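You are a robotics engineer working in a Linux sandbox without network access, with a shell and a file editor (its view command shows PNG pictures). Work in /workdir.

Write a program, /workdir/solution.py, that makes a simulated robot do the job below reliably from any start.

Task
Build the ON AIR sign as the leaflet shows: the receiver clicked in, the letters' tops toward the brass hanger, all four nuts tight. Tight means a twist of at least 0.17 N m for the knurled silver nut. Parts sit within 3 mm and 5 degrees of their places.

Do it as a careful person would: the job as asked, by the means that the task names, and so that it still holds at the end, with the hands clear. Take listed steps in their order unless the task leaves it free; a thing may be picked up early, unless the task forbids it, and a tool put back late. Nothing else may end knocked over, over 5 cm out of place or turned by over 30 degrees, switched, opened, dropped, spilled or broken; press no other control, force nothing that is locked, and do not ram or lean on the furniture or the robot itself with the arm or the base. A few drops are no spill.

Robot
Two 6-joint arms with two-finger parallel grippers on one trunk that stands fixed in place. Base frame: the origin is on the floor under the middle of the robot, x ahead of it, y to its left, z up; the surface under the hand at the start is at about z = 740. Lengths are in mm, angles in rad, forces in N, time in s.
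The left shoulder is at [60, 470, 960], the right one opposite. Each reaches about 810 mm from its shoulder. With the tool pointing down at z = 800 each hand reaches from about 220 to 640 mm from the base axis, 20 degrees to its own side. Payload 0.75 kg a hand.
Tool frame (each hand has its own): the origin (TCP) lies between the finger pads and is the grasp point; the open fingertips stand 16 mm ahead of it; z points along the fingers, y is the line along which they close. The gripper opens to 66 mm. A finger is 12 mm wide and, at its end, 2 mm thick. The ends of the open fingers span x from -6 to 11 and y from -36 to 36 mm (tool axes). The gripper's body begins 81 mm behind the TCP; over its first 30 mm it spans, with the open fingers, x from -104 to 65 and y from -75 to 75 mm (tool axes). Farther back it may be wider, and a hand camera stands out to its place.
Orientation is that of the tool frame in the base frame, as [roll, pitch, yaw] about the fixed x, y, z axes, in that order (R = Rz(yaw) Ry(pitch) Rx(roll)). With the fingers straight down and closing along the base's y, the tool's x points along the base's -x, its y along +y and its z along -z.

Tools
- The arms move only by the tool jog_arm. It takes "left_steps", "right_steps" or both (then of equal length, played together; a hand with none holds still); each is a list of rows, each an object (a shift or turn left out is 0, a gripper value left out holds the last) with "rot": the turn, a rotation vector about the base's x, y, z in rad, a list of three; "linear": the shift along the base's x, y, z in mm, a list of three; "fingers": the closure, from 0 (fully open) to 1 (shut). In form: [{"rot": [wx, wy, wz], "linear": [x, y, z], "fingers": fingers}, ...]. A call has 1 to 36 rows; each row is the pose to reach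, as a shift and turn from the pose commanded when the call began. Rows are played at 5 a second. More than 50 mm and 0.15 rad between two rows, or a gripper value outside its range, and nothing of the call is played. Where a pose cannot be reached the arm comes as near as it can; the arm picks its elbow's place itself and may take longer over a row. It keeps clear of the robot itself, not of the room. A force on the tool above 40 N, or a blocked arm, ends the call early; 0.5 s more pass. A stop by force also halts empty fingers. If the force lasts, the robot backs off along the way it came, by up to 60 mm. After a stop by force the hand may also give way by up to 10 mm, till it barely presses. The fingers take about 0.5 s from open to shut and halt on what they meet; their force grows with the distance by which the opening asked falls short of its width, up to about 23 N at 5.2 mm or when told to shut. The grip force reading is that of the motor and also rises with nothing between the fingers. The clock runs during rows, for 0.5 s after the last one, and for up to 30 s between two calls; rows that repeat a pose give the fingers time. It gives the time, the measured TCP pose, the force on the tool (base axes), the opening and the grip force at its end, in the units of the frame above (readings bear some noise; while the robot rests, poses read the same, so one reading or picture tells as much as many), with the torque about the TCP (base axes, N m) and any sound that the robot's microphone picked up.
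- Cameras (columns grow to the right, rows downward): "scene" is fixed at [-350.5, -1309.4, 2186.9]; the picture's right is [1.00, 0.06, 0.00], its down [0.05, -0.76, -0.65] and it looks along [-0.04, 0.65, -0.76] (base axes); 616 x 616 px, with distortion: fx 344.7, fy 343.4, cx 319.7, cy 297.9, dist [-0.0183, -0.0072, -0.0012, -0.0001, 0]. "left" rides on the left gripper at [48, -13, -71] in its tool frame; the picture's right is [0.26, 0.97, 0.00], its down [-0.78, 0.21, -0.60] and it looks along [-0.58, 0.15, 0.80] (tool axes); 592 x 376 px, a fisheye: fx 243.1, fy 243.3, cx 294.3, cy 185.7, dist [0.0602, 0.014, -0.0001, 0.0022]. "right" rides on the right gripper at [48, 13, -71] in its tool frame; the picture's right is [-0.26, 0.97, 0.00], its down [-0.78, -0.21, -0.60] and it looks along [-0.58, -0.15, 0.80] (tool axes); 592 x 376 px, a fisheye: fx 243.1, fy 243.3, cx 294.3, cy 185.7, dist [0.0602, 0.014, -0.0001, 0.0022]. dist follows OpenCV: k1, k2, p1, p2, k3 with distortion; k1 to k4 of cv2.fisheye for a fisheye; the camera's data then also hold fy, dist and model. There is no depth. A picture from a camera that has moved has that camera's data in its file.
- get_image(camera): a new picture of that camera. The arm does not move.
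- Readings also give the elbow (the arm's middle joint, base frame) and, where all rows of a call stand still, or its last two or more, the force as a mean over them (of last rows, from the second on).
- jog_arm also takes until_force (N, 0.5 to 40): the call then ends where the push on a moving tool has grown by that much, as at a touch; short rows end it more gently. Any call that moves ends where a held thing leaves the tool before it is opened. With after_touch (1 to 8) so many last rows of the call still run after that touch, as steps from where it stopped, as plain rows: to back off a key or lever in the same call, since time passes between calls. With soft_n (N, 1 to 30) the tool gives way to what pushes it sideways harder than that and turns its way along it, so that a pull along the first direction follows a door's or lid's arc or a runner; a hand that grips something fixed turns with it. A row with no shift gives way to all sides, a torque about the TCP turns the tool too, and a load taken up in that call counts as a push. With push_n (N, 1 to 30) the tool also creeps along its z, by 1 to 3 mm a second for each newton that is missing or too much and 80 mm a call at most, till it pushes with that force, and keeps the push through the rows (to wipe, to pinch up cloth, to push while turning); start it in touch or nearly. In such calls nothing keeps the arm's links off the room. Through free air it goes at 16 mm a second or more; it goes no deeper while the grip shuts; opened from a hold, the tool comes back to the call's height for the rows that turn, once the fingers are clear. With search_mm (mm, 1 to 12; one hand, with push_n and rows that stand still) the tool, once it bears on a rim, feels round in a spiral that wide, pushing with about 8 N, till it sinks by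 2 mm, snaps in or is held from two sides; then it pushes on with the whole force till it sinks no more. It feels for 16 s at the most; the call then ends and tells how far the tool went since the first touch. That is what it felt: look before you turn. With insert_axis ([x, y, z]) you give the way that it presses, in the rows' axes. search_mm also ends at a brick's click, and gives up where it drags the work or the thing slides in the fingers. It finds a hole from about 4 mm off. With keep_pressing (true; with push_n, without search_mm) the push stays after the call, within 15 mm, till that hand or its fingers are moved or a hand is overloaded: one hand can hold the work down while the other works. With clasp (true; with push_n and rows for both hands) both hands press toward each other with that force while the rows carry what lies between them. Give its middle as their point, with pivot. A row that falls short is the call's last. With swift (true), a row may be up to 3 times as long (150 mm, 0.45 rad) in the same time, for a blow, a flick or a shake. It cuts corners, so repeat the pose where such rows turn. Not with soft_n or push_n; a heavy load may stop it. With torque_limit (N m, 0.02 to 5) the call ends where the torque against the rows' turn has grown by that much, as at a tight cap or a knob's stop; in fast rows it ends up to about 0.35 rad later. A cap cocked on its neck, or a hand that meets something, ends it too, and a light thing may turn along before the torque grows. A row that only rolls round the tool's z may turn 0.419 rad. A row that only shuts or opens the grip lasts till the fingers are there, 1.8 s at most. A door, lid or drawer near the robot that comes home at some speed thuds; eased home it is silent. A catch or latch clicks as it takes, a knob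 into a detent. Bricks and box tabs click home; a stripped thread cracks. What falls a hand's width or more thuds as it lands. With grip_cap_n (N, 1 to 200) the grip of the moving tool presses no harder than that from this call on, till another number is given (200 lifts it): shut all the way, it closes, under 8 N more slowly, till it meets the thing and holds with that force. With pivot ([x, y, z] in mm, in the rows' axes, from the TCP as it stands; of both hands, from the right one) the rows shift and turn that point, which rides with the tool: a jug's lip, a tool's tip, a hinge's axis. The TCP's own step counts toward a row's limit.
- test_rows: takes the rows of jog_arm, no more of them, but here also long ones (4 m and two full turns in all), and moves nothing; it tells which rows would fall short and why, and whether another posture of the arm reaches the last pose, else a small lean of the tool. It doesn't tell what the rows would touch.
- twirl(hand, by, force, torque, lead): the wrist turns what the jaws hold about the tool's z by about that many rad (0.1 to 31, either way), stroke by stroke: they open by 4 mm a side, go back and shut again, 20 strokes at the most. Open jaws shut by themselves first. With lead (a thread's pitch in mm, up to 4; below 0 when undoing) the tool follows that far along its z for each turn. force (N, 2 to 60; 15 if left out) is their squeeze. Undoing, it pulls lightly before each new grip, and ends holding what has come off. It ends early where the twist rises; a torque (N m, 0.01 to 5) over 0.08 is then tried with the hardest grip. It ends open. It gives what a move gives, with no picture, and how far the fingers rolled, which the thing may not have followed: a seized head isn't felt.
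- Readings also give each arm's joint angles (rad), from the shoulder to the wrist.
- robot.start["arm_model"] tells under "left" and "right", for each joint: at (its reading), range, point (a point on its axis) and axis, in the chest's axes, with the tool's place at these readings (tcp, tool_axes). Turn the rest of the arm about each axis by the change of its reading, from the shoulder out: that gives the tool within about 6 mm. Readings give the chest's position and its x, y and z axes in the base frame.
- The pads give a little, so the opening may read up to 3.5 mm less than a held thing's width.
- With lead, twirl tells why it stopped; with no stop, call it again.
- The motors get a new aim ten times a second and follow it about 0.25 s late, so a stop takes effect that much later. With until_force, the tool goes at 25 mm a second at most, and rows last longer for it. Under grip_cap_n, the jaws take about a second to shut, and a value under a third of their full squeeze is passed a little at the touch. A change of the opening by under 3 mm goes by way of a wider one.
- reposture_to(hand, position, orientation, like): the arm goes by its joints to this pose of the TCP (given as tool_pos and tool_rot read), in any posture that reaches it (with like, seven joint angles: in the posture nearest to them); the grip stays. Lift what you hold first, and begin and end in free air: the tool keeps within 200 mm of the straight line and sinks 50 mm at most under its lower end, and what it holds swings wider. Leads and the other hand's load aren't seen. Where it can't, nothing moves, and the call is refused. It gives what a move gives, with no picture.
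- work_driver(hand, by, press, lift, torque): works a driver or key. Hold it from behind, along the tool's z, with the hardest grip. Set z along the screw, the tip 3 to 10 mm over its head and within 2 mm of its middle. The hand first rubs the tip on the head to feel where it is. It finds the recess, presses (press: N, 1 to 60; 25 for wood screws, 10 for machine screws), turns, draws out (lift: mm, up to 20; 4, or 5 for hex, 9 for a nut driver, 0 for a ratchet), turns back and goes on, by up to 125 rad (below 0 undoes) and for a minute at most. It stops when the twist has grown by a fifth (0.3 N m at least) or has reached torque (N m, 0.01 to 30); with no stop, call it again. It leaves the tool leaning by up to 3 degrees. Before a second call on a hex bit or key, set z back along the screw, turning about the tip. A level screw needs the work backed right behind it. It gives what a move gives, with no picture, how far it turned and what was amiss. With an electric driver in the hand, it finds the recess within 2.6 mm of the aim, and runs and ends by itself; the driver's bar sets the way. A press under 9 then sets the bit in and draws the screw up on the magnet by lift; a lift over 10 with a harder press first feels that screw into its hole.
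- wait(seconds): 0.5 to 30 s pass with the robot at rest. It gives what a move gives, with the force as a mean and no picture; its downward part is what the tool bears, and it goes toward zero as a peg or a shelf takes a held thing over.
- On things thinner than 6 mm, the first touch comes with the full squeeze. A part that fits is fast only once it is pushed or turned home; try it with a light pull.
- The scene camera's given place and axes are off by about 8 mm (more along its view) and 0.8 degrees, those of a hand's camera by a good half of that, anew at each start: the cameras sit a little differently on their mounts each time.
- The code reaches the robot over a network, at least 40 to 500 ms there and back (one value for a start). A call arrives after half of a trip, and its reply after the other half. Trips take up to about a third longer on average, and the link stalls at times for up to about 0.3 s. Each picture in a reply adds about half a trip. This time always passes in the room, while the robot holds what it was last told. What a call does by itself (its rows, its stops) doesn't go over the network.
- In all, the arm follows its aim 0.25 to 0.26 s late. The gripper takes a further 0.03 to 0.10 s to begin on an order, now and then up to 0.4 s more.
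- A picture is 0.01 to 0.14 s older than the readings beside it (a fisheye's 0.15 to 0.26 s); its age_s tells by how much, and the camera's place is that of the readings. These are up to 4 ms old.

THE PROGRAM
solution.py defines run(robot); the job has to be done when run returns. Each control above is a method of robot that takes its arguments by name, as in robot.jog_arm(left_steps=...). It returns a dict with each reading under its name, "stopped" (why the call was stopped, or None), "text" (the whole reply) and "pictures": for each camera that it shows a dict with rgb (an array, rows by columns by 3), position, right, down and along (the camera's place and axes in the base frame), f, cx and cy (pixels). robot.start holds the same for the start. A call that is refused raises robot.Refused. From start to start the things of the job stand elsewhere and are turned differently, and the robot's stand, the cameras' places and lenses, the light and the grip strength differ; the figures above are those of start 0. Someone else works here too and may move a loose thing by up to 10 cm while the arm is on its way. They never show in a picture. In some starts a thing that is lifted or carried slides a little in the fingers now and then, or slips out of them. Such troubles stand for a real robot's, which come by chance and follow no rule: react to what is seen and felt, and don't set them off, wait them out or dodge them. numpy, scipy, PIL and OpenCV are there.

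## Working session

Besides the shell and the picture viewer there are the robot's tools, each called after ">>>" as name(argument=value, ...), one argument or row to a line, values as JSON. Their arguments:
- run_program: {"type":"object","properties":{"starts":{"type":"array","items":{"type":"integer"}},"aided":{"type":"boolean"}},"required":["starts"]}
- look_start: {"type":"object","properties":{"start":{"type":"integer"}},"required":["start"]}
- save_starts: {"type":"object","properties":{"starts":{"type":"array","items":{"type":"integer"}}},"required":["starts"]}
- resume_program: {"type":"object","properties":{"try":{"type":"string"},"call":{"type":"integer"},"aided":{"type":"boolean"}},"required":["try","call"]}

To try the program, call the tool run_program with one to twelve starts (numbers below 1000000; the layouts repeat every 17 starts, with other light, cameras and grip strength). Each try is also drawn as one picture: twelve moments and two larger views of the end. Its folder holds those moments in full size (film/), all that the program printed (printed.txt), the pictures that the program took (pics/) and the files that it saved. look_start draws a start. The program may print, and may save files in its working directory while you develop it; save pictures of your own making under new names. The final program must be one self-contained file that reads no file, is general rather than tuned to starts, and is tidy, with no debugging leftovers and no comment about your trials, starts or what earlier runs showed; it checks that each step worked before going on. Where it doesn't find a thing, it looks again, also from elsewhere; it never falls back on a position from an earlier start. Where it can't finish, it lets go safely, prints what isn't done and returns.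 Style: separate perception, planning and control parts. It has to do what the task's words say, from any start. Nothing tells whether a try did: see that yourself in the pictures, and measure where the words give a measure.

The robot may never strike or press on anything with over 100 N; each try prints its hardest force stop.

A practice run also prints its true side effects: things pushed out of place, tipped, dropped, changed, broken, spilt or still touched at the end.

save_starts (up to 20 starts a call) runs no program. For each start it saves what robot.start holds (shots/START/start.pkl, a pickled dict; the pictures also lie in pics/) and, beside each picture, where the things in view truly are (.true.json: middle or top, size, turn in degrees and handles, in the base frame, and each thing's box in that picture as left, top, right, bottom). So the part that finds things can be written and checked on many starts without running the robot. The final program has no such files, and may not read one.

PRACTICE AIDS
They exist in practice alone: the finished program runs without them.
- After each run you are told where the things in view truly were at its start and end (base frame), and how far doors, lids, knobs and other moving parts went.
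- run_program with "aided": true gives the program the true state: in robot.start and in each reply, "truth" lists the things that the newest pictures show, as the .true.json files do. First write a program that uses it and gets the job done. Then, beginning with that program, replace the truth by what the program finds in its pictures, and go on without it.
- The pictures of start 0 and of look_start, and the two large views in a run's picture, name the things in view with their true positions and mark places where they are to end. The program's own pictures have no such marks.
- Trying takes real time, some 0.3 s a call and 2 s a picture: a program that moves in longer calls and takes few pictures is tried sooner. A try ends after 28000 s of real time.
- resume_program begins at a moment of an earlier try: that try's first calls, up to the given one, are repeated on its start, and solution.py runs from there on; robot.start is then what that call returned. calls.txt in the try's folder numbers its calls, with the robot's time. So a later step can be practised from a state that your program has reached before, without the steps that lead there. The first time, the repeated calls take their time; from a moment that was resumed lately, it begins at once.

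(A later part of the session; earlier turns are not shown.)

View /workdir/tmp/a.png

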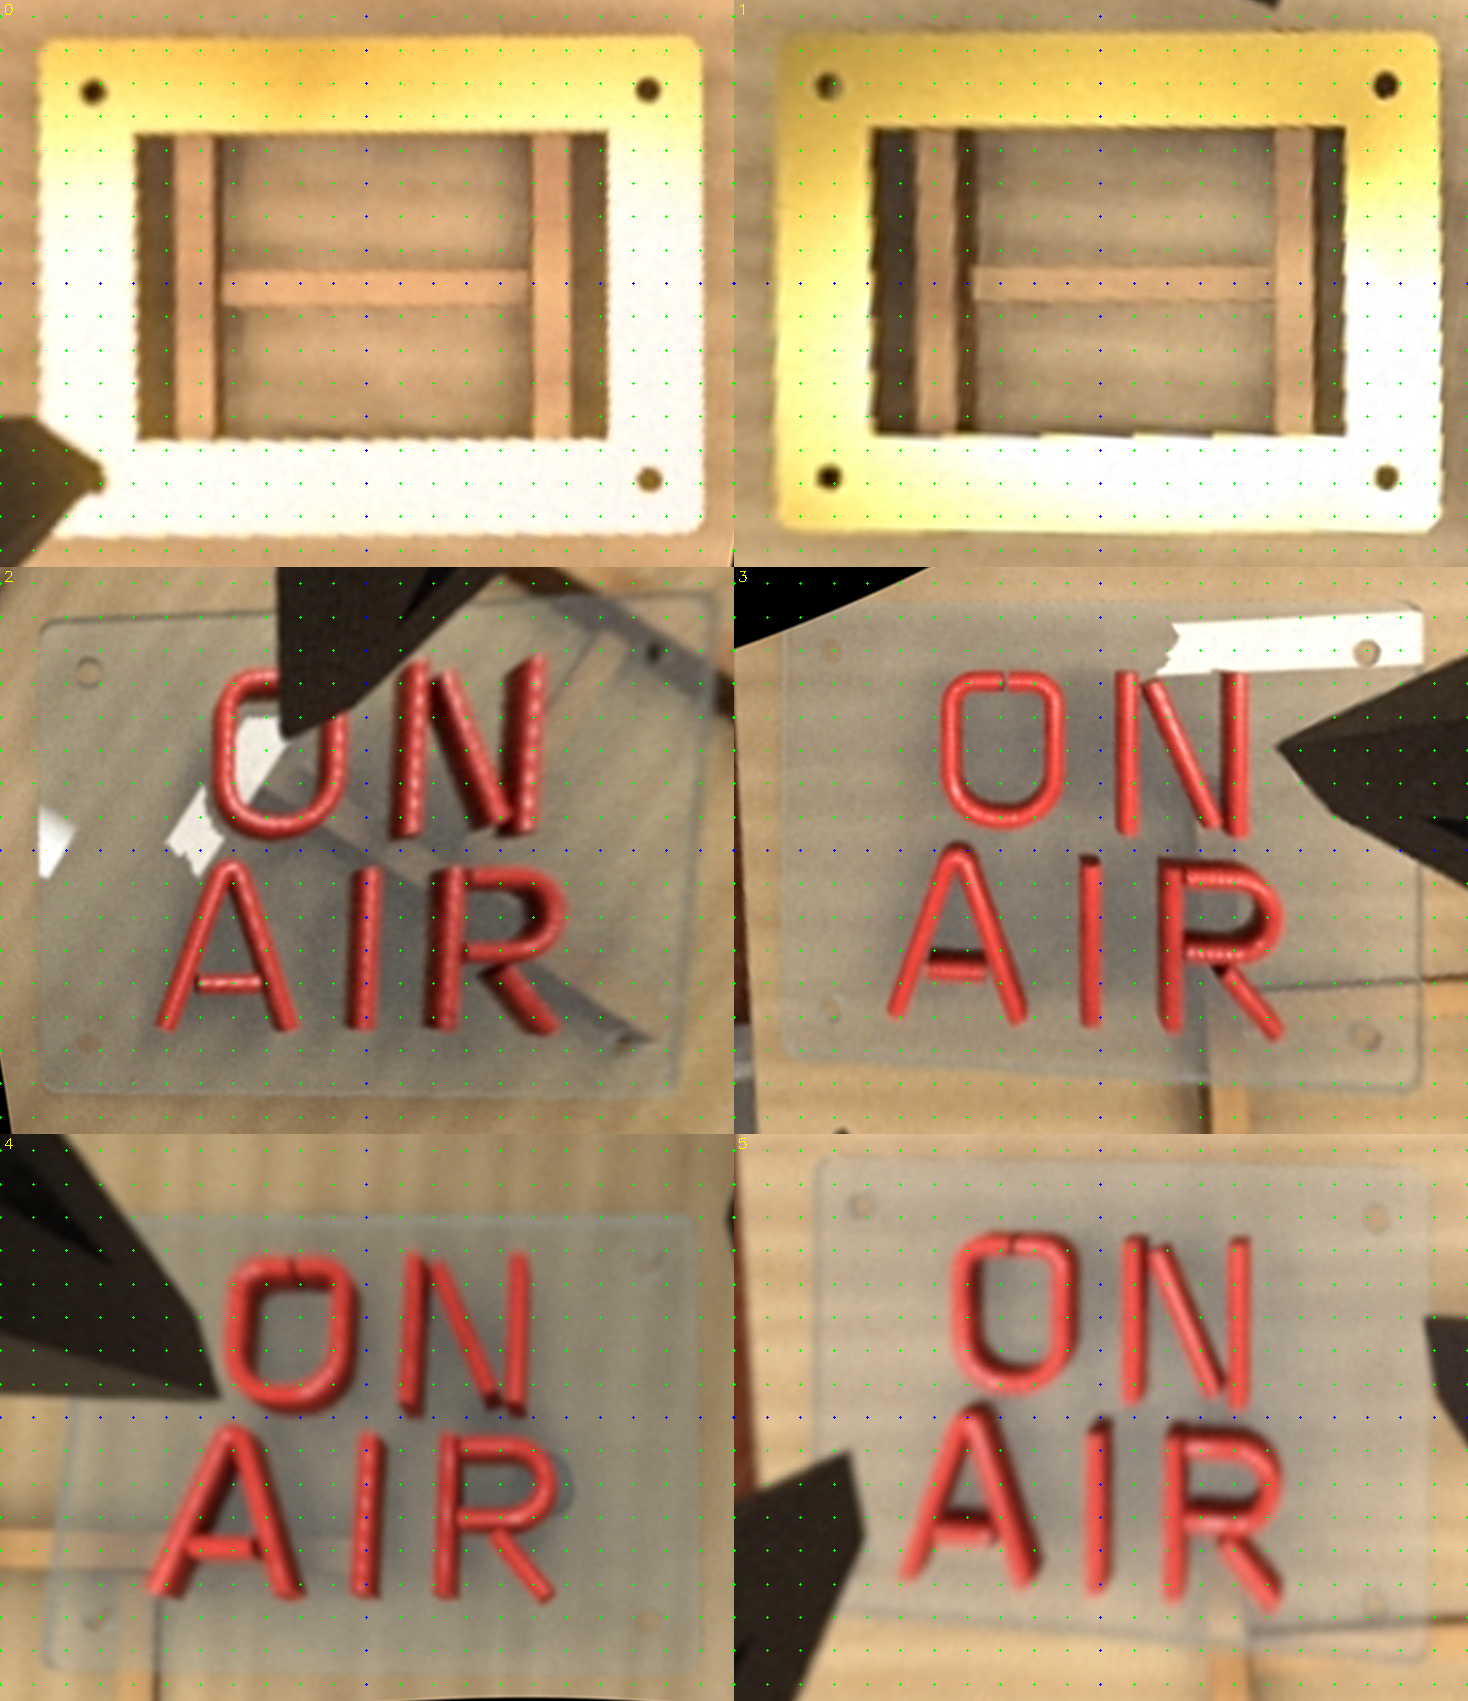

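```bash
cd /workdir; ls; wc -l *.py; cat kin.py explib.py
```

```text
an1.py
an2.py
an3.py
board.py
board2.py
cal.py
data.py
e1.py
e2.py
e3.py
edge.py
explib.py
fing.py
frame.py
kin.py
pics
runs
shots
solution.py
start0
tmp
view.py
   14 an1.py
   34 an2.py
   34 an3.py
   81 board.py
   15 board2.py
   18 cal.py
   38 data.py
   35 e1.py
   28 e2.py
   29 e3.py
   63 edge.py
   35 explib.py
   51 fing.py
   22 frame.py
   41 kin.py
  105 solution.py
   14 view.py
  657 total
import numpy as np
from scipy.spatial.transform import Rotation as Rot
def rpy(v): return Rot.from_euler('xyz',v).as_matrix()
def rv(v): return Rot.from_rotvec(v).as_matrix()
def lg(R): return Rot.from_matrix(R).as_rotvec()
J6=[0,1,3,4,5,6]
def rx(a): c,s=np.cos(a),np.sin(a); return np.array([[1,0,0],[0,c,-s],[0,s,c]])
def ry(a): c,s=np.cos(a),np.sin(a); return np.array([[c,0,s],[0,1,0],[-s,0,c]])
def rz(a): c,s=np.cos(a),np.sin(a); return np.array([[c,-s,0],[s,c,0],[0,0,1]])
T0=np.array([[0,0,1.],[0,1,0],[-1,0,0]])
class Arm:
    def __init__(s,h):
        s.s=-1 if h=='left' else 1
        s.base=np.array([60,-470*s.s,960.]); s.L3=199.7
    def fk(s,q,full=False):
        R=rz(s.s*q[0]); ax=[s.s*R[:,2],R[:,1]]; P=[s.base,s.base]
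        R=R@ry(q[1]); e=s.base+R@[60,0,300]; ax.append(R[:,1]); P.append(e)
        R=R@ry(q[2]-np.pi/2); w=e+300*R[:,0]; ax.append(s.s*R[:,0]); P.append(w)
        R=R@rx(s.s*q[3]); ax.append(R[:,1]); P.append(w)
        R=R@ry(q[4]); ax.append(s.s*R[:,0]); P.append(w)
        R=R@rx(s.s*q[5]); p=w+s.L3*R[:,0]; R=R@T0
        if full:
            ax=np.array(ax);P=np.array(P)
            return p,R,np.vstack([np.cross(ax,p-P).T,ax.T])
        return p,R
    def ik(s,p,R,q):
        q=np.array(q,float)
        for i in range(30):
            p0,R0,J=s.fk(q,True); e=np.r_[p-p0,lg(R@R0.T)]
            d=np.linalg.solve(J,e); q+=d*min(1,0.3/max(abs(d).max(),1e-9))
            if abs(d).max()<1e-8: break
        return q
    def ika(s,p,R):
        w=p-s.L3*R[:,2]-s.base; hd=np.arctan2(w[1],w[0]); r=np.hypot(w[0],w[1]); d=np.linalg.norm(w)
        a=np.hypot(60,300); b=300
        if d>a+b-1e-6: return None
        el=np.arctan2(w[2],r)+np.arccos((a*a+d*d-b*b)/(2*a*d)); bend=np.pi-np.arccos((a*a+b*b-d*d)/(2*a*b))
        q1=np.arctan2(300,60)-el; q2=bend+np.arctan2(60,300)
        M=(rz(hd)@ry(q1+q2-np.pi/2)).T@R@T0.T
        q4=np.arccos(np.clip(M[0,0],-1,1)); q3=np.arctan2(M[1,0],-M[2,0]); q5=np.arctan2(M[0,1],M[0,2])
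        return np.array([s.s*hd,q1,q2,s.s*q3,q4,s.s*q5])
import numpy as np, pickle, time
from scipy.spatial.transform import Rotation as Rot
def rpy(v): return Rot.from_euler('xyz',v).as_matrix()
def rv(v): return Rot.from_rotvec(v).as_matrix()
def lg(R): return Rot.from_matrix(R).as_rotvec()
DOWN=np.diag([-1.,1,-1])
def down(yaw=0,tilt=0,tdir=0):
    ax=np.array([np.sin(tdir),-np.cos(tdir),0])
    return rv(ax*tilt)@rv([0,0,yaw])@DOWN
class X:
    def __init__(s,robot):
        s.r=robot; s.last=robot.start; s.log=[]; s.n=0
    def call(s,name,**k):
        t=time.time()
        r=getattr(s.r,name)(**k)
        s.log.append((name,k,r)); s.n+=1
        if 'left_tool_pos' in r: s.last=r
        return r
    def pose(s,h): return np.array(s.last[h+'_tool_pos'],float),rpy(s.last[h+'_tool_rot'])
    def rel(s,h,d,w=(0,0,0),f=None,step=30,hold=1,**k):
        d=np.array(d,float); w=np.array(w,float)
        n=int(max(1,np.ceil(np.linalg.norm(d)/step),np.ceil(np.linalg.norm(w)/0.13)))
        rows=[dict(linear=list(d*min(i,n)/n),rot=list(w*min(i,n)/n)) for i in range(1,n+1+hold)]
        if f is not None:
            for r in rows: r['fingers']=f
        return s.call('jog_arm',**{h+'_steps':rows},**k)
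    def go(s,h,p,R,it=1,**k):
        for i in range(it):
            p0,R0=s.pose(h)
            r=s.rel(h,np.array(p)-p0,lg(R@R0.T),**k)
            p1,R1=s.pose(h)
            print(s.n,'go',h,np.round(p,1),'err',np.round(p1-p,1),np.round(np.degrees(lg(R1@R.T)),2),'F',r[h+'_wrist_force'],'t',r['t'],r['stopped'])
        return r
    def pic(s,h): return s.call('get_image',camera=h)
    def save(s): pickle.dump((s.r.start,s.log),open('log.pkl','wb'))
```

```bash
cd /workdir; cat data.py edge.py fing.py board.py cal.py frame.py view.py
```

```text
import pickle, numpy as np, cv2
from kin import *
def load(run):
    st,log=pickle.load(open(f'runs/{run}/log.pkl','rb')); last=st; out=[]
    for n,k,r in log:
        if 'left_tool_pos' in r: last=r
        if n=='get_image':
            h=k['camera']; p=r['pictures'][h]
            if h=='scene': continue
            out.append(dict(h=h,rgb=p['rgb'],pos=np.array(p['position']),R=np.c_[p['right'],p['down'],p['along']],q=np.array(last[h+'_joint angles'])[J6],gap=last[h+'_finger_gap'],
               tp=np.array(last[h+'_tool_pos']),tR=rpy(last[h+'_tool_rot']),F=np.r_[last[h+'_wrist_force'],last[h+'_moment']],truth=r.get('truth'),run=run))
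    return st,out
def grid(ims,out,cols,scale=1,rot=True):
    ims=[cv2.resize(np.ascontiguousarray(i[::-1,::-1] if rot else i),None,fx=scale,fy=scale,interpolation=cv2.INTER_CUBIC) for i in ims]
    h=max(i.shape[0] for i in ims); w=max(i.shape[1] for i in ims)
    M=np.zeros(((len(ims)+cols-1)//cols*h,cols*w,3),np.uint8)
    for k,i in enumerate(ims):
        M[k//cols*h:k//cols*h+i.shape[0],k%cols*w:k%cols*w+i.shape[1]]=i
        cv2.putText(M,str(k),(k%cols*w+3,k//cols*h+14),0,0.5,(255,255,0),1)
    cv2.imwrite(out,M[:,:,::-1])
K0=np.array([243.1,243.3,294.3,185.7,0.0602,0.014,-0.0001,0.0022])
def proj(X,K=K0):
    r=np.hypot(X[...,0],X[...,1])+1e-12; th=np.arctan2(r,X[...,2]); t2=th*th
    d=th*(1+t2*(K[4]+t2*(K[5]+t2*(K[6]+t2*K[7]))))/r
    return np.stack([K[0]*d*X[...,0]+K[2],K[1]*d*X[...,1]+K[3]],-1)
def unproj(uv,K=K0):
    uv=np.asarray(uv,float); x=(uv[...,0]-K[2])/K[0]; y=(uv[...,1]-K[3])/K[1]; d=np.hypot(x,y)+1e-12; th=d.copy()
    for i in range(12): t2=th*th; th=d/(1+t2*(K[4]+t2*(K[5]+t2*(K[6]+t2*K[7]))))
    return np.stack([np.sin(th)*x/d,np.sin(th)*y/d,np.cos(th)],-1)
def mount(h):
    s=-1 if h=='left' else 1
    return np.array([48,13*s,-71.]), rv(np.radians([-31.15,-23.97,72.42] if s<0 else [-25.71,-33.37,100.79]))
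def shot(s,h):
    d=pickle.load(open(f'shots/{s}/start.pkl','rb')); p=d['pictures'][h]
    return dict(h=h,rgb=p['rgb'],pos=np.array(p['position']),R=np.c_[p['right'],p['down'],p['along']],q=np.array(d[h+'_joint angles'])[J6],gap=d[h+'_finger_gap'],tp=np.array(d[h+'_tool_pos']),tR=rpy(d[h+'_tool_rot']),run=f's{s}')
def ortho(rgb,pos,R,X,K=K0):
    uv=proj((X-pos)@R,K).astype(np.float32)
    return cv2.remap(rgb,uv[...,0],uv[...,1],cv2.INTER_CUBIC)
from data import *
def sample(img,uv):
    sh=uv.shape[:-1]; m=uv.reshape(sh[0],-1,2).astype(np.float32)
    return cv2.remap(img,m[...,0],m[...,1],cv2.INTER_LINEAR,borderMode=cv2.BORDER_REPLICATE).reshape(sh+img.shape[2:])
def prep(v):
    v['img']=cv2.GaussianBlur(v['rgb'].astype(np.float32),(0,0),0.7); return v
def normals(Xc,Tc,Oc,K=K0):
    uv=proj(Xc,K); t=proj(Xc+0.1*Tc,K)-uv; t/=np.linalg.norm(t,axis=1,keepdims=True)+1e-12
    n=np.c_[t[:,1],-t[:,0]]; o=proj(Xc+0.1*Oc,K)-uv
    n*=np.where((n*o).sum(1)<0,-1,1)[:,None]
    return uv,n,t
def search(img,uv,n,t,pol,reach):
    """pol: Nx3 colour direction of the outward gradient, zero = any"""
    s=np.arange(-reach-1,reach+1.01,0.5)
    P=uv[:,None,None]+s[None,:,None,None]*n[:,None,None]+np.array([-1,0,1.])[None,None,:,None]*t[:,None,None]
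    c=sample(img,P).mean(2); g=c[:,2:]-c[:,:-2]; s=s[1:-1]
    sc=np.where(abs(pol).sum(1)[:,None]>0,(g*pol[:,None]).sum(2),np.linalg.norm(g,axis=2)/1.732)
    pk=(sc[:,1:-1]>=sc[:,:-2])&(sc[:,1:-1]>sc[:,2:])
    w=np.where(pk,np.sqrt(np.maximum(sc[:,1:-1],0))*np.exp(-0.5*(s[1:-1]/reach)**2),0); k=w.argmax(1)+1; i=np.arange(len(k))
    a,b,c2=sc[i,k-1],sc[i,k],sc[i,k+1]
    d=s[k]+0.25*(a-c2)/np.minimum(a-2*b+c2,-1e-6)
    return d,np.where(w.max(1)>0,b,0)
def inside(uv,m=4): return (uv[:,0]>m)&(uv[:,0]<591-m)&(uv[:,1]>m)&(uv[:,1]<375-m)&(np.hypot(uv[:,0]-294.3,uv[:,1]-185.7)<298-m)
def jac(Xc,n,K=K0):
    uv=proj(Xc,K); G=np.stack([((proj(Xc+0.01*e,K)-uv)*n).sum(1)*100 for e in np.eye(3)],1)
    return np.c_[-G,np.cross(G,Xc)]   # wrt camera translation / rotation, in camera axes
def seg(a,b,o,pol,k,tag=0):
    a,b=np.array(a,float),np.array(b,float); u=(np.arange(k)+.5)/k
    return np.c_[a+u[:,None]*(b-a),np.tile(np.r_[(b-a)/np.linalg.norm(b-a),o,np.ones(3)*pol if np.isscalar(pol) else pol,1,tag],(k,1))]
def fitcam(v,model,pos,R,reaches,prior=None,mask=None,K=K0,thr=3):
    p0,R0=pos.copy(),R.copy()
    for reach in reaches:
        M=model(pos); Xc=(M[:,:3]-pos)@R; uv,n,t=normals(Xc,M[:,3:6]@R,M[:,6:9]@R,K)
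        ok=inside(uv)&(M[:,12]>0)
        if mask is not None: ok&=sample(mask,uv[:,None])[:,0]==0
        d,st=search(v['img'],uv,n,t,M[:,9:12],reach); vis=ok.copy(); ok&=st>thr; tgt=uv+d[:,None]*n
        for it in range(4):
            Xc=(M[:,:3]-pos)@R; r=((tgt-proj(Xc,K))*n).sum(1); J=jac(Xc,n,K)
            c=max(0.4,reach/(2+it)/1.5); w=ok/(1+(r/c)**2)**2*np.minimum(st/12,1)/0.3**2*(0.4/c)**2
            H=J.T@(w[:,None]*J); b=J.T@(w*r)
            W=np.diag(1/np.array(prior if prior is not None else [30]*3+[.1]*3)**2); e=np.r_[(p0-pos)@R,lg(R.T@R0)]
            x=np.linalg.solve(H+W,b+W@e); pos=pos+R@x[:3]; R=R@rv(x[3:])
    return dict(pos=pos,R=R,ok=ok,vis=vis,tgt=tgt,n=n,r=r,w=w,H=H,M=M,good=(ok&(abs(r)<0.8)).sum())
def draw(v,f,scale=3,gamma=0.7,K=K0):
    im=cv2.resize((255*(v['rgb']/255.)**gamma).astype(np.uint8),None,fx=scale,fy=scale,interpolation=cv2.INTER_CUBIC)
    uv=proj((f['M'][:,:3]-f['pos'])@f['R'],K)
    for u,vi,o,r in zip(uv,f['vis'],f['ok'],f['r']):
        if vi: cv2.circle(im,tuple(int(round(a)) for a in (u+.5)*scale-.5),1,(0,200,0) if o and abs(r)<0.8 else (255,0,0),-1)
    return im
def bundle(items,model,g0,names,K=K0,prior=None,freeK=False):
    """items: (view, fit, model args, prior centre). One Gauss-Newton step on geometry g by Schur complement."""
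    n=len(names)+(5 if freeK else 0); A=np.eye(n)*1e-4; b=np.zeros(n)
    for v,f,args,pc in items:
        def res(g,K):
            M=model(g,f['pos'],*args); return ((f['tgt']-proj((M[:,:3]-f['pos'])@f['R'],K))*f['n']).sum(1)
        r=res(g0,K); D=[-(res({**g0,k:g0[k]+1e-3},K)-r)/1e-3 for k in names]
        if freeK:
            for j in range(5): K2=K.copy(); K2[j]+=1e-3; D.append(-(res(g0,K2)-r)/1e-3)
        D=np.array(D).T; J=jac((f['M'][:,:3]-f['pos'])@f['R'],f['n'],K); w=f['w']
        W=np.diag(1/np.array(prior if prior is not None else [30]*3+[.1]*3)**2); e=np.r_[(pc[0]-f['pos'])@f['R'],lg(f['R'].T@pc[1])]
        H=J.T@(w[:,None]*J)+W; C=J.T@(w[:,None]*D); Hi=np.linalg.inv(H)
        A+=D.T@(w[:,None]*D)-C.T@Hi@C; b+=D.T@(w*r)-C.T@Hi@(J.T@(w*r)+W@e)
    x=np.linalg.solve(A,b); return x,np.sqrt(np.diag(np.linalg.inv(A)))
from edge import *
np.set_printoptions(precision=2,suppress=True,linewidth=200)
G=dict(zt=15,xb0=-1.5,xb1=-21,yb0=0,yb1=6.5,xf0=8,xf1=19,t0=1,t1=20,zt2=15,xw0=-15.5,yw=7,zw=-57,xa=1.5,za=-4,ya=2.3)
def finger(g,pos,gap):
    out=[]
    for s in (-1,1):
        y=gap/2; V=lambda x,t,z:np.array([x,s*(y+t),z]); zt=g['zt']
        b0,b1=V(g['xb0'],g['yb0'],15),V(g['xb1'],g['yb1'],-50); f0,f1=V(g['xf0'],g['t0'],15),V(g['xf1'],g['t1'],-30)
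        m=seg(b0+.06*(b1-b0),b1,[-1,-s*.3,0],1/3,30,0); m[:,12]=(s*(s*y-pos[1])>8)&(gap>12); out.append(m)
        m=seg(V(g['xb0']+1.5,g['yb0'],zt),V(g['xf0']-2.5,g['yb0'],g['zt2']),[0,0,1],1/3,8,1); m[:,12]=(s*(s*y-pos[1])>12)&(gap>12); out.append(m)
        out.append(seg(f0+.08*(f1-f0),f0+(.8)*(f1-f0),[.3,s,.3],1/3,24,2))
    return np.vstack(out)
def joint(views,p,R,reaches,pc,PR):
    # stack the views of one camera
    for reach in reaches:
        fs=[fitcam(v,lambda pos:finger(G,pos,v['gap']),p,R,[reach],[1e-4]*3+[1e-7]*3) for v in views]
        for it in range(4):
            H=np.diag(1/np.array(PR)**2); b=H@np.r_[(pc[0]-p)@R,lg(R.T@pc[1])]
            for f in fs:
                Xc=(f['M'][:,:3]-p)@R; r=((f['tgt']-proj(Xc))*f['n']).sum(1); J=jac(Xc,f['n']); c=max(.4,reach/(2+it)/1.5)
                w=f['ok']/(1+(r/c)**2)**2/.09*(.4/c)**2; H=H+J.T@(w[:,None]*J); b=b+J.T@(w*r); f['r']=r; f['w']=w
            x=np.linalg.solve(H,b); p=p+R@x[:3]; R=R@rv(x[3:])
    o={k:np.concatenate([f[k] for f in fs]) for k in ('M','ok','vis','tgt','n','r','w')}; o.update(pos=p,R=R,good=(o['ok']&(abs(o['r'])<.8)).sum(),fs=fs,H=H)
    for f in fs: f.update(pos=p,R=R)
    return o
if __name__=='__main__':
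    C={(s,h):[shot(s,h)] for s in range(17) for h in ('left','right')}
    for s in (3,6,10,16):
        _,W=load(f'003_start{s}')
        for w in W[:6]+[w for w in W if w['h']=='left'][:6]: C[s,w['h']].append(w)
    for vs in C.values():
        for v in vs: prep(v); v['img']=np.minimum(v['img'],110)
    PR=[2.3]*3+[0.005]*3; fits={}
    multi=lambda g,pos,gaps:np.vstack([finger(g,pos,a) for a in gaps])
    for it in range(9):
        items=[]
        for k,vs in C.items():
            p,R=mount(k[1])
            if it in (0,1,4):
                f=max([joint(vs,p+d,R,[24,14,8,4,2],(p,R),PR) for d in ([0,0,0],[0,3,0],[0,-3,0],[3,0,0],[-3,0,0])],key=lambda f:f['good'])
            else: f=joint(vs,fits[k]['pos'],fits[k]['R'],[5,2,2],(p,R),PR)
            fits[k]=f; items.append((None,f,([v['gap'] for v in vs],),(p,R)))
        names=list(G)[:10]
        x,sd=bundle(items,multi,G,names,prior=PR)
        for k,d in zip(names,x): G[k]+=d
        print({k:round(float(G[k]),2) for k in names},np.mean([f['good']/f['vis'].sum() for f in fits.values()]).round(2))
    print(sd)
    D=np.array([np.r_[f['pos']-mount(k[1])[0],np.degrees(lg(mount(k[1])[1].T@f['R'])),f['good']/f['vis'].sum(),np.median(abs(f['r'][f['ok']]))] for k,f in fits.items()]); print(D[:14],D.mean(0),D.std(0))
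    f=fits[1,'left']; print(np.sqrt(np.diag(np.linalg.inv(f['H'])))*[1,1,1,57,57,57]); f=fits[6,'left']; print(np.sqrt(np.diag(np.linalg.inv(f['H'])))*[1,1,1,57,57,57])
    pickle.dump({k:(f['pos'],f['R']) for k,f in fits.items()},open('tmp/mounts.pkl','wb'))
    grid([draw(C[k][i],fits[k]['fs'][i],2) for k,i in (((1,'left'),0),((3,'right'),2),((3,'right'),4),((6,'left'),6))],'tmp/a.png',2,0.65,False)
from edge import *
import json,sys
np.set_printoptions(precision=2,suppress=True,linewidth=200)
MOUNT=pickle.load(open('tmp/mounts.pkl','rb'))
HULLS=[[(-1.1,0,16.3),(9,0,16.3),(-.5,2,16.3),(9,2,16.3),(-26.5,7.3,-54),(20,5.8,-40),(20,27,-40),(-20,27,-50),(20,7.6,-58),(-24,7.8,-59)],
       [(19,5.8,-38),(19,27,-38),(25,6.5,-45),(25,28,-45),(28.5,7,-53),(28.5,29,-53),(26,8,-61),(26,30,-61),(10,7,-55),(10,28,-55)],
       [(-26,7.3,-55),(23,7.5,-58),(23,31,-58),(-26,30,-55),(-20,8,-70),(23,8,-72),(23,32,-72),(-20,30,-70)]]
def fmask(p,R,gap,grow=3):
    m=np.zeros((376,592),np.uint8); u=np.linspace(0,1,7)[:,None,None,None]
    for s in (-1,1):
        for H in HULLS:
            P=np.array(H,float); P[:,1]=s*(P[:,1]+gap/2)
            uv=proj((P[None,:,None]*u+P[None,None,:]*(1-u)-p)@R)
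            for i in range(len(P)):
                for j in range(i):
                    for k in range(j):
                        cv2.fillPoly(m,[np.round(np.vstack([uv[:,i,j],uv[:,k,i],uv[:,j,k]])).astype(np.int32)],1)
    return cv2.dilate(m,cv2.getStructuringElement(cv2.MORPH_ELLIPSE,(2*grow+1,)*2)) if grow else m
_m={}
def setup(v,s):
    prep(v); p,R=MOUNT[s,v['h']]; A=Arm(v['h']); tp,tR=v['tp'],v['tR']
    v['mp'],v['mR']=p,R; v['cp'],v['cR']=tp+tR@p,tR@R; key=(s,v['h'],round(v['gap']))
    if key not in _m: _m[key]=fmask(p,R,v['gap'])
    v['mask']=_m[key]; return v
GB=dict(a=100,b=75,t=9,sa=84,sb=59,sh=69,sr=3,ox=26,oy=16,ix=23,iy=13,oz=14,cx=0,cy=0,hx=12,hy=99,hz=2)
def rect(a,b,z,pol,k,cut,tag,c=(0,0),sg=1):
    return [seg(np.r_[c,z]+np.array(p),np.r_[c,z]+np.array(q),np.array(o)*sg,pol,n,tag) for p,q,o,n in (((-a+cut,b,0),(a-cut,b,0),(0,1,0),k[0]),((-a+cut,-b,0),(a-cut,-b,0),(0,-1,0),k[0]),((a,-b+cut,0),(a,b-cut,0),(1,0,0),k[1]),((-a,-b+cut,0),(-a,b-cut,0),(-1,0,0),k[1]))]
def facing(m,pos): 
    d=pos-m[:,:3]; return (d*m[:,6:9]).sum(1)/np.linalg.norm(d,axis=1)
def circle(c,r,pol,k,tag,sg=1):
    a=np.arange(k)*2*np.pi/k; o=np.c_[np.cos(a),np.sin(a),0*a]
    return np.c_[np.array(c)+r*o,-o[:,1],o[:,0],0*a,o*sg,np.tile(np.ones(3)*pol,(k,1)),np.ones(k),np.full(k,tag)]
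def sides(c,r,z0,z1,pos,pol,k,tag):
    d=pos[:2]-c; L=np.hypot(*d); d=d/L; cs=min(r/L,1); sn=np.sqrt(1-cs*cs); out=[]
    for s in (-1,1):
        o=cs*d+s*sn*np.array([-d[1],d[0]]); m=seg(np.r_[c+r*o,z0],np.r_[c+r*o,z1],np.r_[o,0],pol,k,tag); m[:,12]=L>8*r; out.append(m)
    return out
def board(g,pos,level=2):
    out=[]; WOOD=np.array([.5,.35,.15])
    for m in rect(g['a'],g['b'],g['t'],WOOD,(36,28),9,0): m[:,12]=facing(m,pos)<0.03; out.append(m)
    for m in rect(g['a'],g['b'],0,WOOD,(36,28),9,1): m[:,12]=facing(m,pos)>0.03; m[:,8]=-1; out.append(m)
    if level>=1:
        for m in rect(g['ox'],g['oy'],g['oz'],-1/3,(10,6),2,2,(g['cx'],g['cy'])): m[:,12]=facing(m,pos)<0.03; out.append(m)
        for m in rect(g['ox'],g['oy'],g['t'],-1/3,(10,6),2,2,(g['cx'],g['cy'])): m[:,12]=facing(m,pos)>0.03; out.append(m)
        for m in rect(g['ix'],g['iy'],g['oz'],-1/3,(10,6),4,3,(g['cx'],g['cy']),-1): m[:,12]=facing(m,pos)<0.03; out.append(m)
        for m in rect(g['ix'],g['iy'],g['t'],-1/3,(10,6),4,3,(g['cx'],g['cy']),-1): m[:,12]=facing(m,pos)>0.03; out.append(m)
    if level>=2:
        for x in (-1,1):
            for y in (-1,1):
                c=np.array([x*g['sa'],y*g['sb']]); out+=sides(c,g['sr'],g['t']+5,g['sh']-4,pos,0,10,4)
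                m=circle(np.r_[c,g['sh']],g.get('tr',2.2),0,12,5); m[:,12]=facing(m,pos)<-.2; out.append(m)
    return np.vstack(out)
def objframe(t,z=740,off=(0,0,0)):
    R=rz(np.radians(t['yaw'])); return np.r_[t['centre'][:2],z]-R@off,R
def coarse(v,mod,p,R,PR=None):
    c=[]
    for a in (-.06,-.03,0,.03,.06):
        for b in (-.06,-.03,0,.03,.06):
            c.append(fitcam(v,mod,p,R@rv([a,b,0]),[12,7,4,2],[6]*3+[.05]*3,v['mask']))
    return max(c,key=lambda f:f['good'])
if __name__=='__main__':
    V=[]
    for s in (3,6,10,16):
        st,W=load(f'003_start{s}'); T={t['name']:t for t in st['truth']}
        o,Ro=objframe(T['studded back board'],off=(0,12,0))
        for v in W:
            setup(v,s); v['p0'],v['R0']=(v['cp']-o)@Ro,Ro.T@v['cR']; v['s']=s
            uv=proj((board(GB,v['p0'],0)[:,:3]-v['p0'])@v['R0']); vis=inside(uv)&(sample(v['mask'],uv[:,None])[:,0]==0)
            if vis.mean()>.55 and v['gap']>60 and np.linalg.norm(v['p0'])<350:
                v['f']=f=coarse(v,lambda pos:board(GB,pos,0),v['p0'],v['R0'])
                print(s,v['h'],f['good'],f['vis'].sum(),f['pos']-v['p0'],np.degrees(Ro@lg(f['R']@v['R0'].T)))
                if f['good']>.6*f['vis'].sum(): V.append(v)
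    pickle.dump(V,open('tmp/bv.pkl','wb'))
    ims=[]
    for v in V[:40:10]:
        xs=np.arange(-115,115,.3); ys=np.arange(110,-90,-.3); X=np.stack(np.broadcast_arrays(xs[None],ys[:,None],9),-1)
        im=ortho(v['rgb'],v['f']['pos'],v['f']['R'],X)
        for a in range(-110,111,10):
            for b in range(-80,101,10): cv2.circle(im,(int((a+115)/.3),int((110-b)/.3)),1,(255,0,0) if a*b==0 else (0,255,0),-1)
        ims.append(im)
    grid(ims,'tmp/a.png',2,1,False)
from board import *
exec(open('an2.py').read().split('for mode in')[0])
ALL=[]
for s in (3,6,10,16):
    W=[v for v in V if v['s']==s]; st,U=load(f'003_start{s}'); o,Ro=objframe(st['truth'][0],off=(0,12,0)); o=o+[0,0,.7]
    def f(x):
        oo=o+np.r_[x[0:2],0]; RR=rz(x[2])@Ro; r=[]
        for v in W:
            k=v['h']=='left'; p,R=model('JB',x[3+30*k:33+30*k],Arm(v['h']),v)
            cp,cR=oo+RR@v['f']['pos'],RR@v['f']['R']; Rt=cR@v['mR'].T; pt=cp-Rt@v['mp']
            r+=list(np.r_[pt-p,np.degrees(lg(Rt@R.T))]/[.7,.7,.7,.15,.15,.15])
        return np.r_[r,x[:3]/[.3,.3,.005],x[3:]/.04]
    x=np.zeros(63)
    for i in range(2):
        r=f(x); Jx=np.array([(f(x+e*1e-5)-r)/1e-5 for e in np.eye(63)]).T; x-=np.linalg.lstsq(Jx,r,rcond=None)[0]
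    for v in U:
        setup(v,s); k=v['h']=='left'; p,R=model('JB',x[3+30*k:33+30*k],Arm(v['h']),v); v['wp'],v['wR']=p+R@v['mp'],R@v['mR']; v['s']=s; v['T']=st['truth']; del v['img']; ALL.append(v)
pickle.dump(ALL,open('tmp/all.pkl','wb'))
from board import *
ALL=[prep(v) for v in pickle.load(open('tmp/all.pkl','rb'))]
def thing(v,n): return [t for t in v['T'] if n in t['name']]
def visfrac(v,P,p,R):
    uv=proj((P-p)@R); return (inside(uv)&(sample(v['mask'],uv[:,None])[:,0]==0)).mean()
def rectify(v,p,R,z,res=.3,a=110,b=85):
    xs=np.arange(-a,a,res); ys=np.arange(b,-b,-res); X=np.stack(np.broadcast_arrays(xs[None],ys[:,None],z),-1)
    im=ortho(v['rgb'],p,R,X)
    for x in range(-a,a+1,10):
        for y in range(-80,81,10): cv2.circle(im,(int((x+a)/res),int((b-y)/res)),1,(0,0,255) if x*y==0 else (0,255,0),-1)
    return im
if __name__=='__main__':
    ims=[]
    for n,z,ss in (('frame',759,(6,16)),('plate',765,(3,6,10,16))):
        for s in ss:
            c=[]
            for v in ALL:
                if v['s']!=s: continue
                o,Ro=objframe(thing(v,n)[0],z); p,R=(v['wp']-o)@Ro,Ro.T@v['wR']
                c.append((visfrac(v,np.vstack(rect(100,75,0,0,(10,10),0,0))[:,:3],p,R)-np.hypot(*p[:2])/500-p[2]/2000,len(c),v,p,R))
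            _,_,v,p,R=max(c); ims.append(rectify(v,p,R,0))
    grid(ims,'tmp/a.png',2,1,False)
import sys, cv2, numpy as np
def montage(files, out, cols=2, scale=1.0, rot=False):
    ims=[cv2.imread(f) for f in files]
    if rot: ims=[i[::-1,::-1] for i in ims]
    ims=[cv2.resize(i,None,fx=scale,fy=scale,interpolation=cv2.INTER_CUBIC) for i in ims]
    h=max(i.shape[0] for i in ims); w=max(i.shape[1] for i in ims)
    rows=(len(ims)+cols-1)//cols
    M=np.zeros((rows*h,cols*w,3),np.uint8)
    for k,i in enumerate(ims):
        M[(k//cols)*h:(k//cols)*h+i.shape[0],(k%cols)*w:(k%cols)*w+i.shape[1]]=i
        cv2.putText(M,files[k].split('/')[-1][:-4],((k%cols)*w+4,(k//cols)*h+14),0,0.45,(0,255,255),1)
    cv2.imwrite(out,M)
if __name__=='__main__':
    montage(sys.argv[4:],sys.argv[1],int(sys.argv[2]),float(sys.argv[3]))
```

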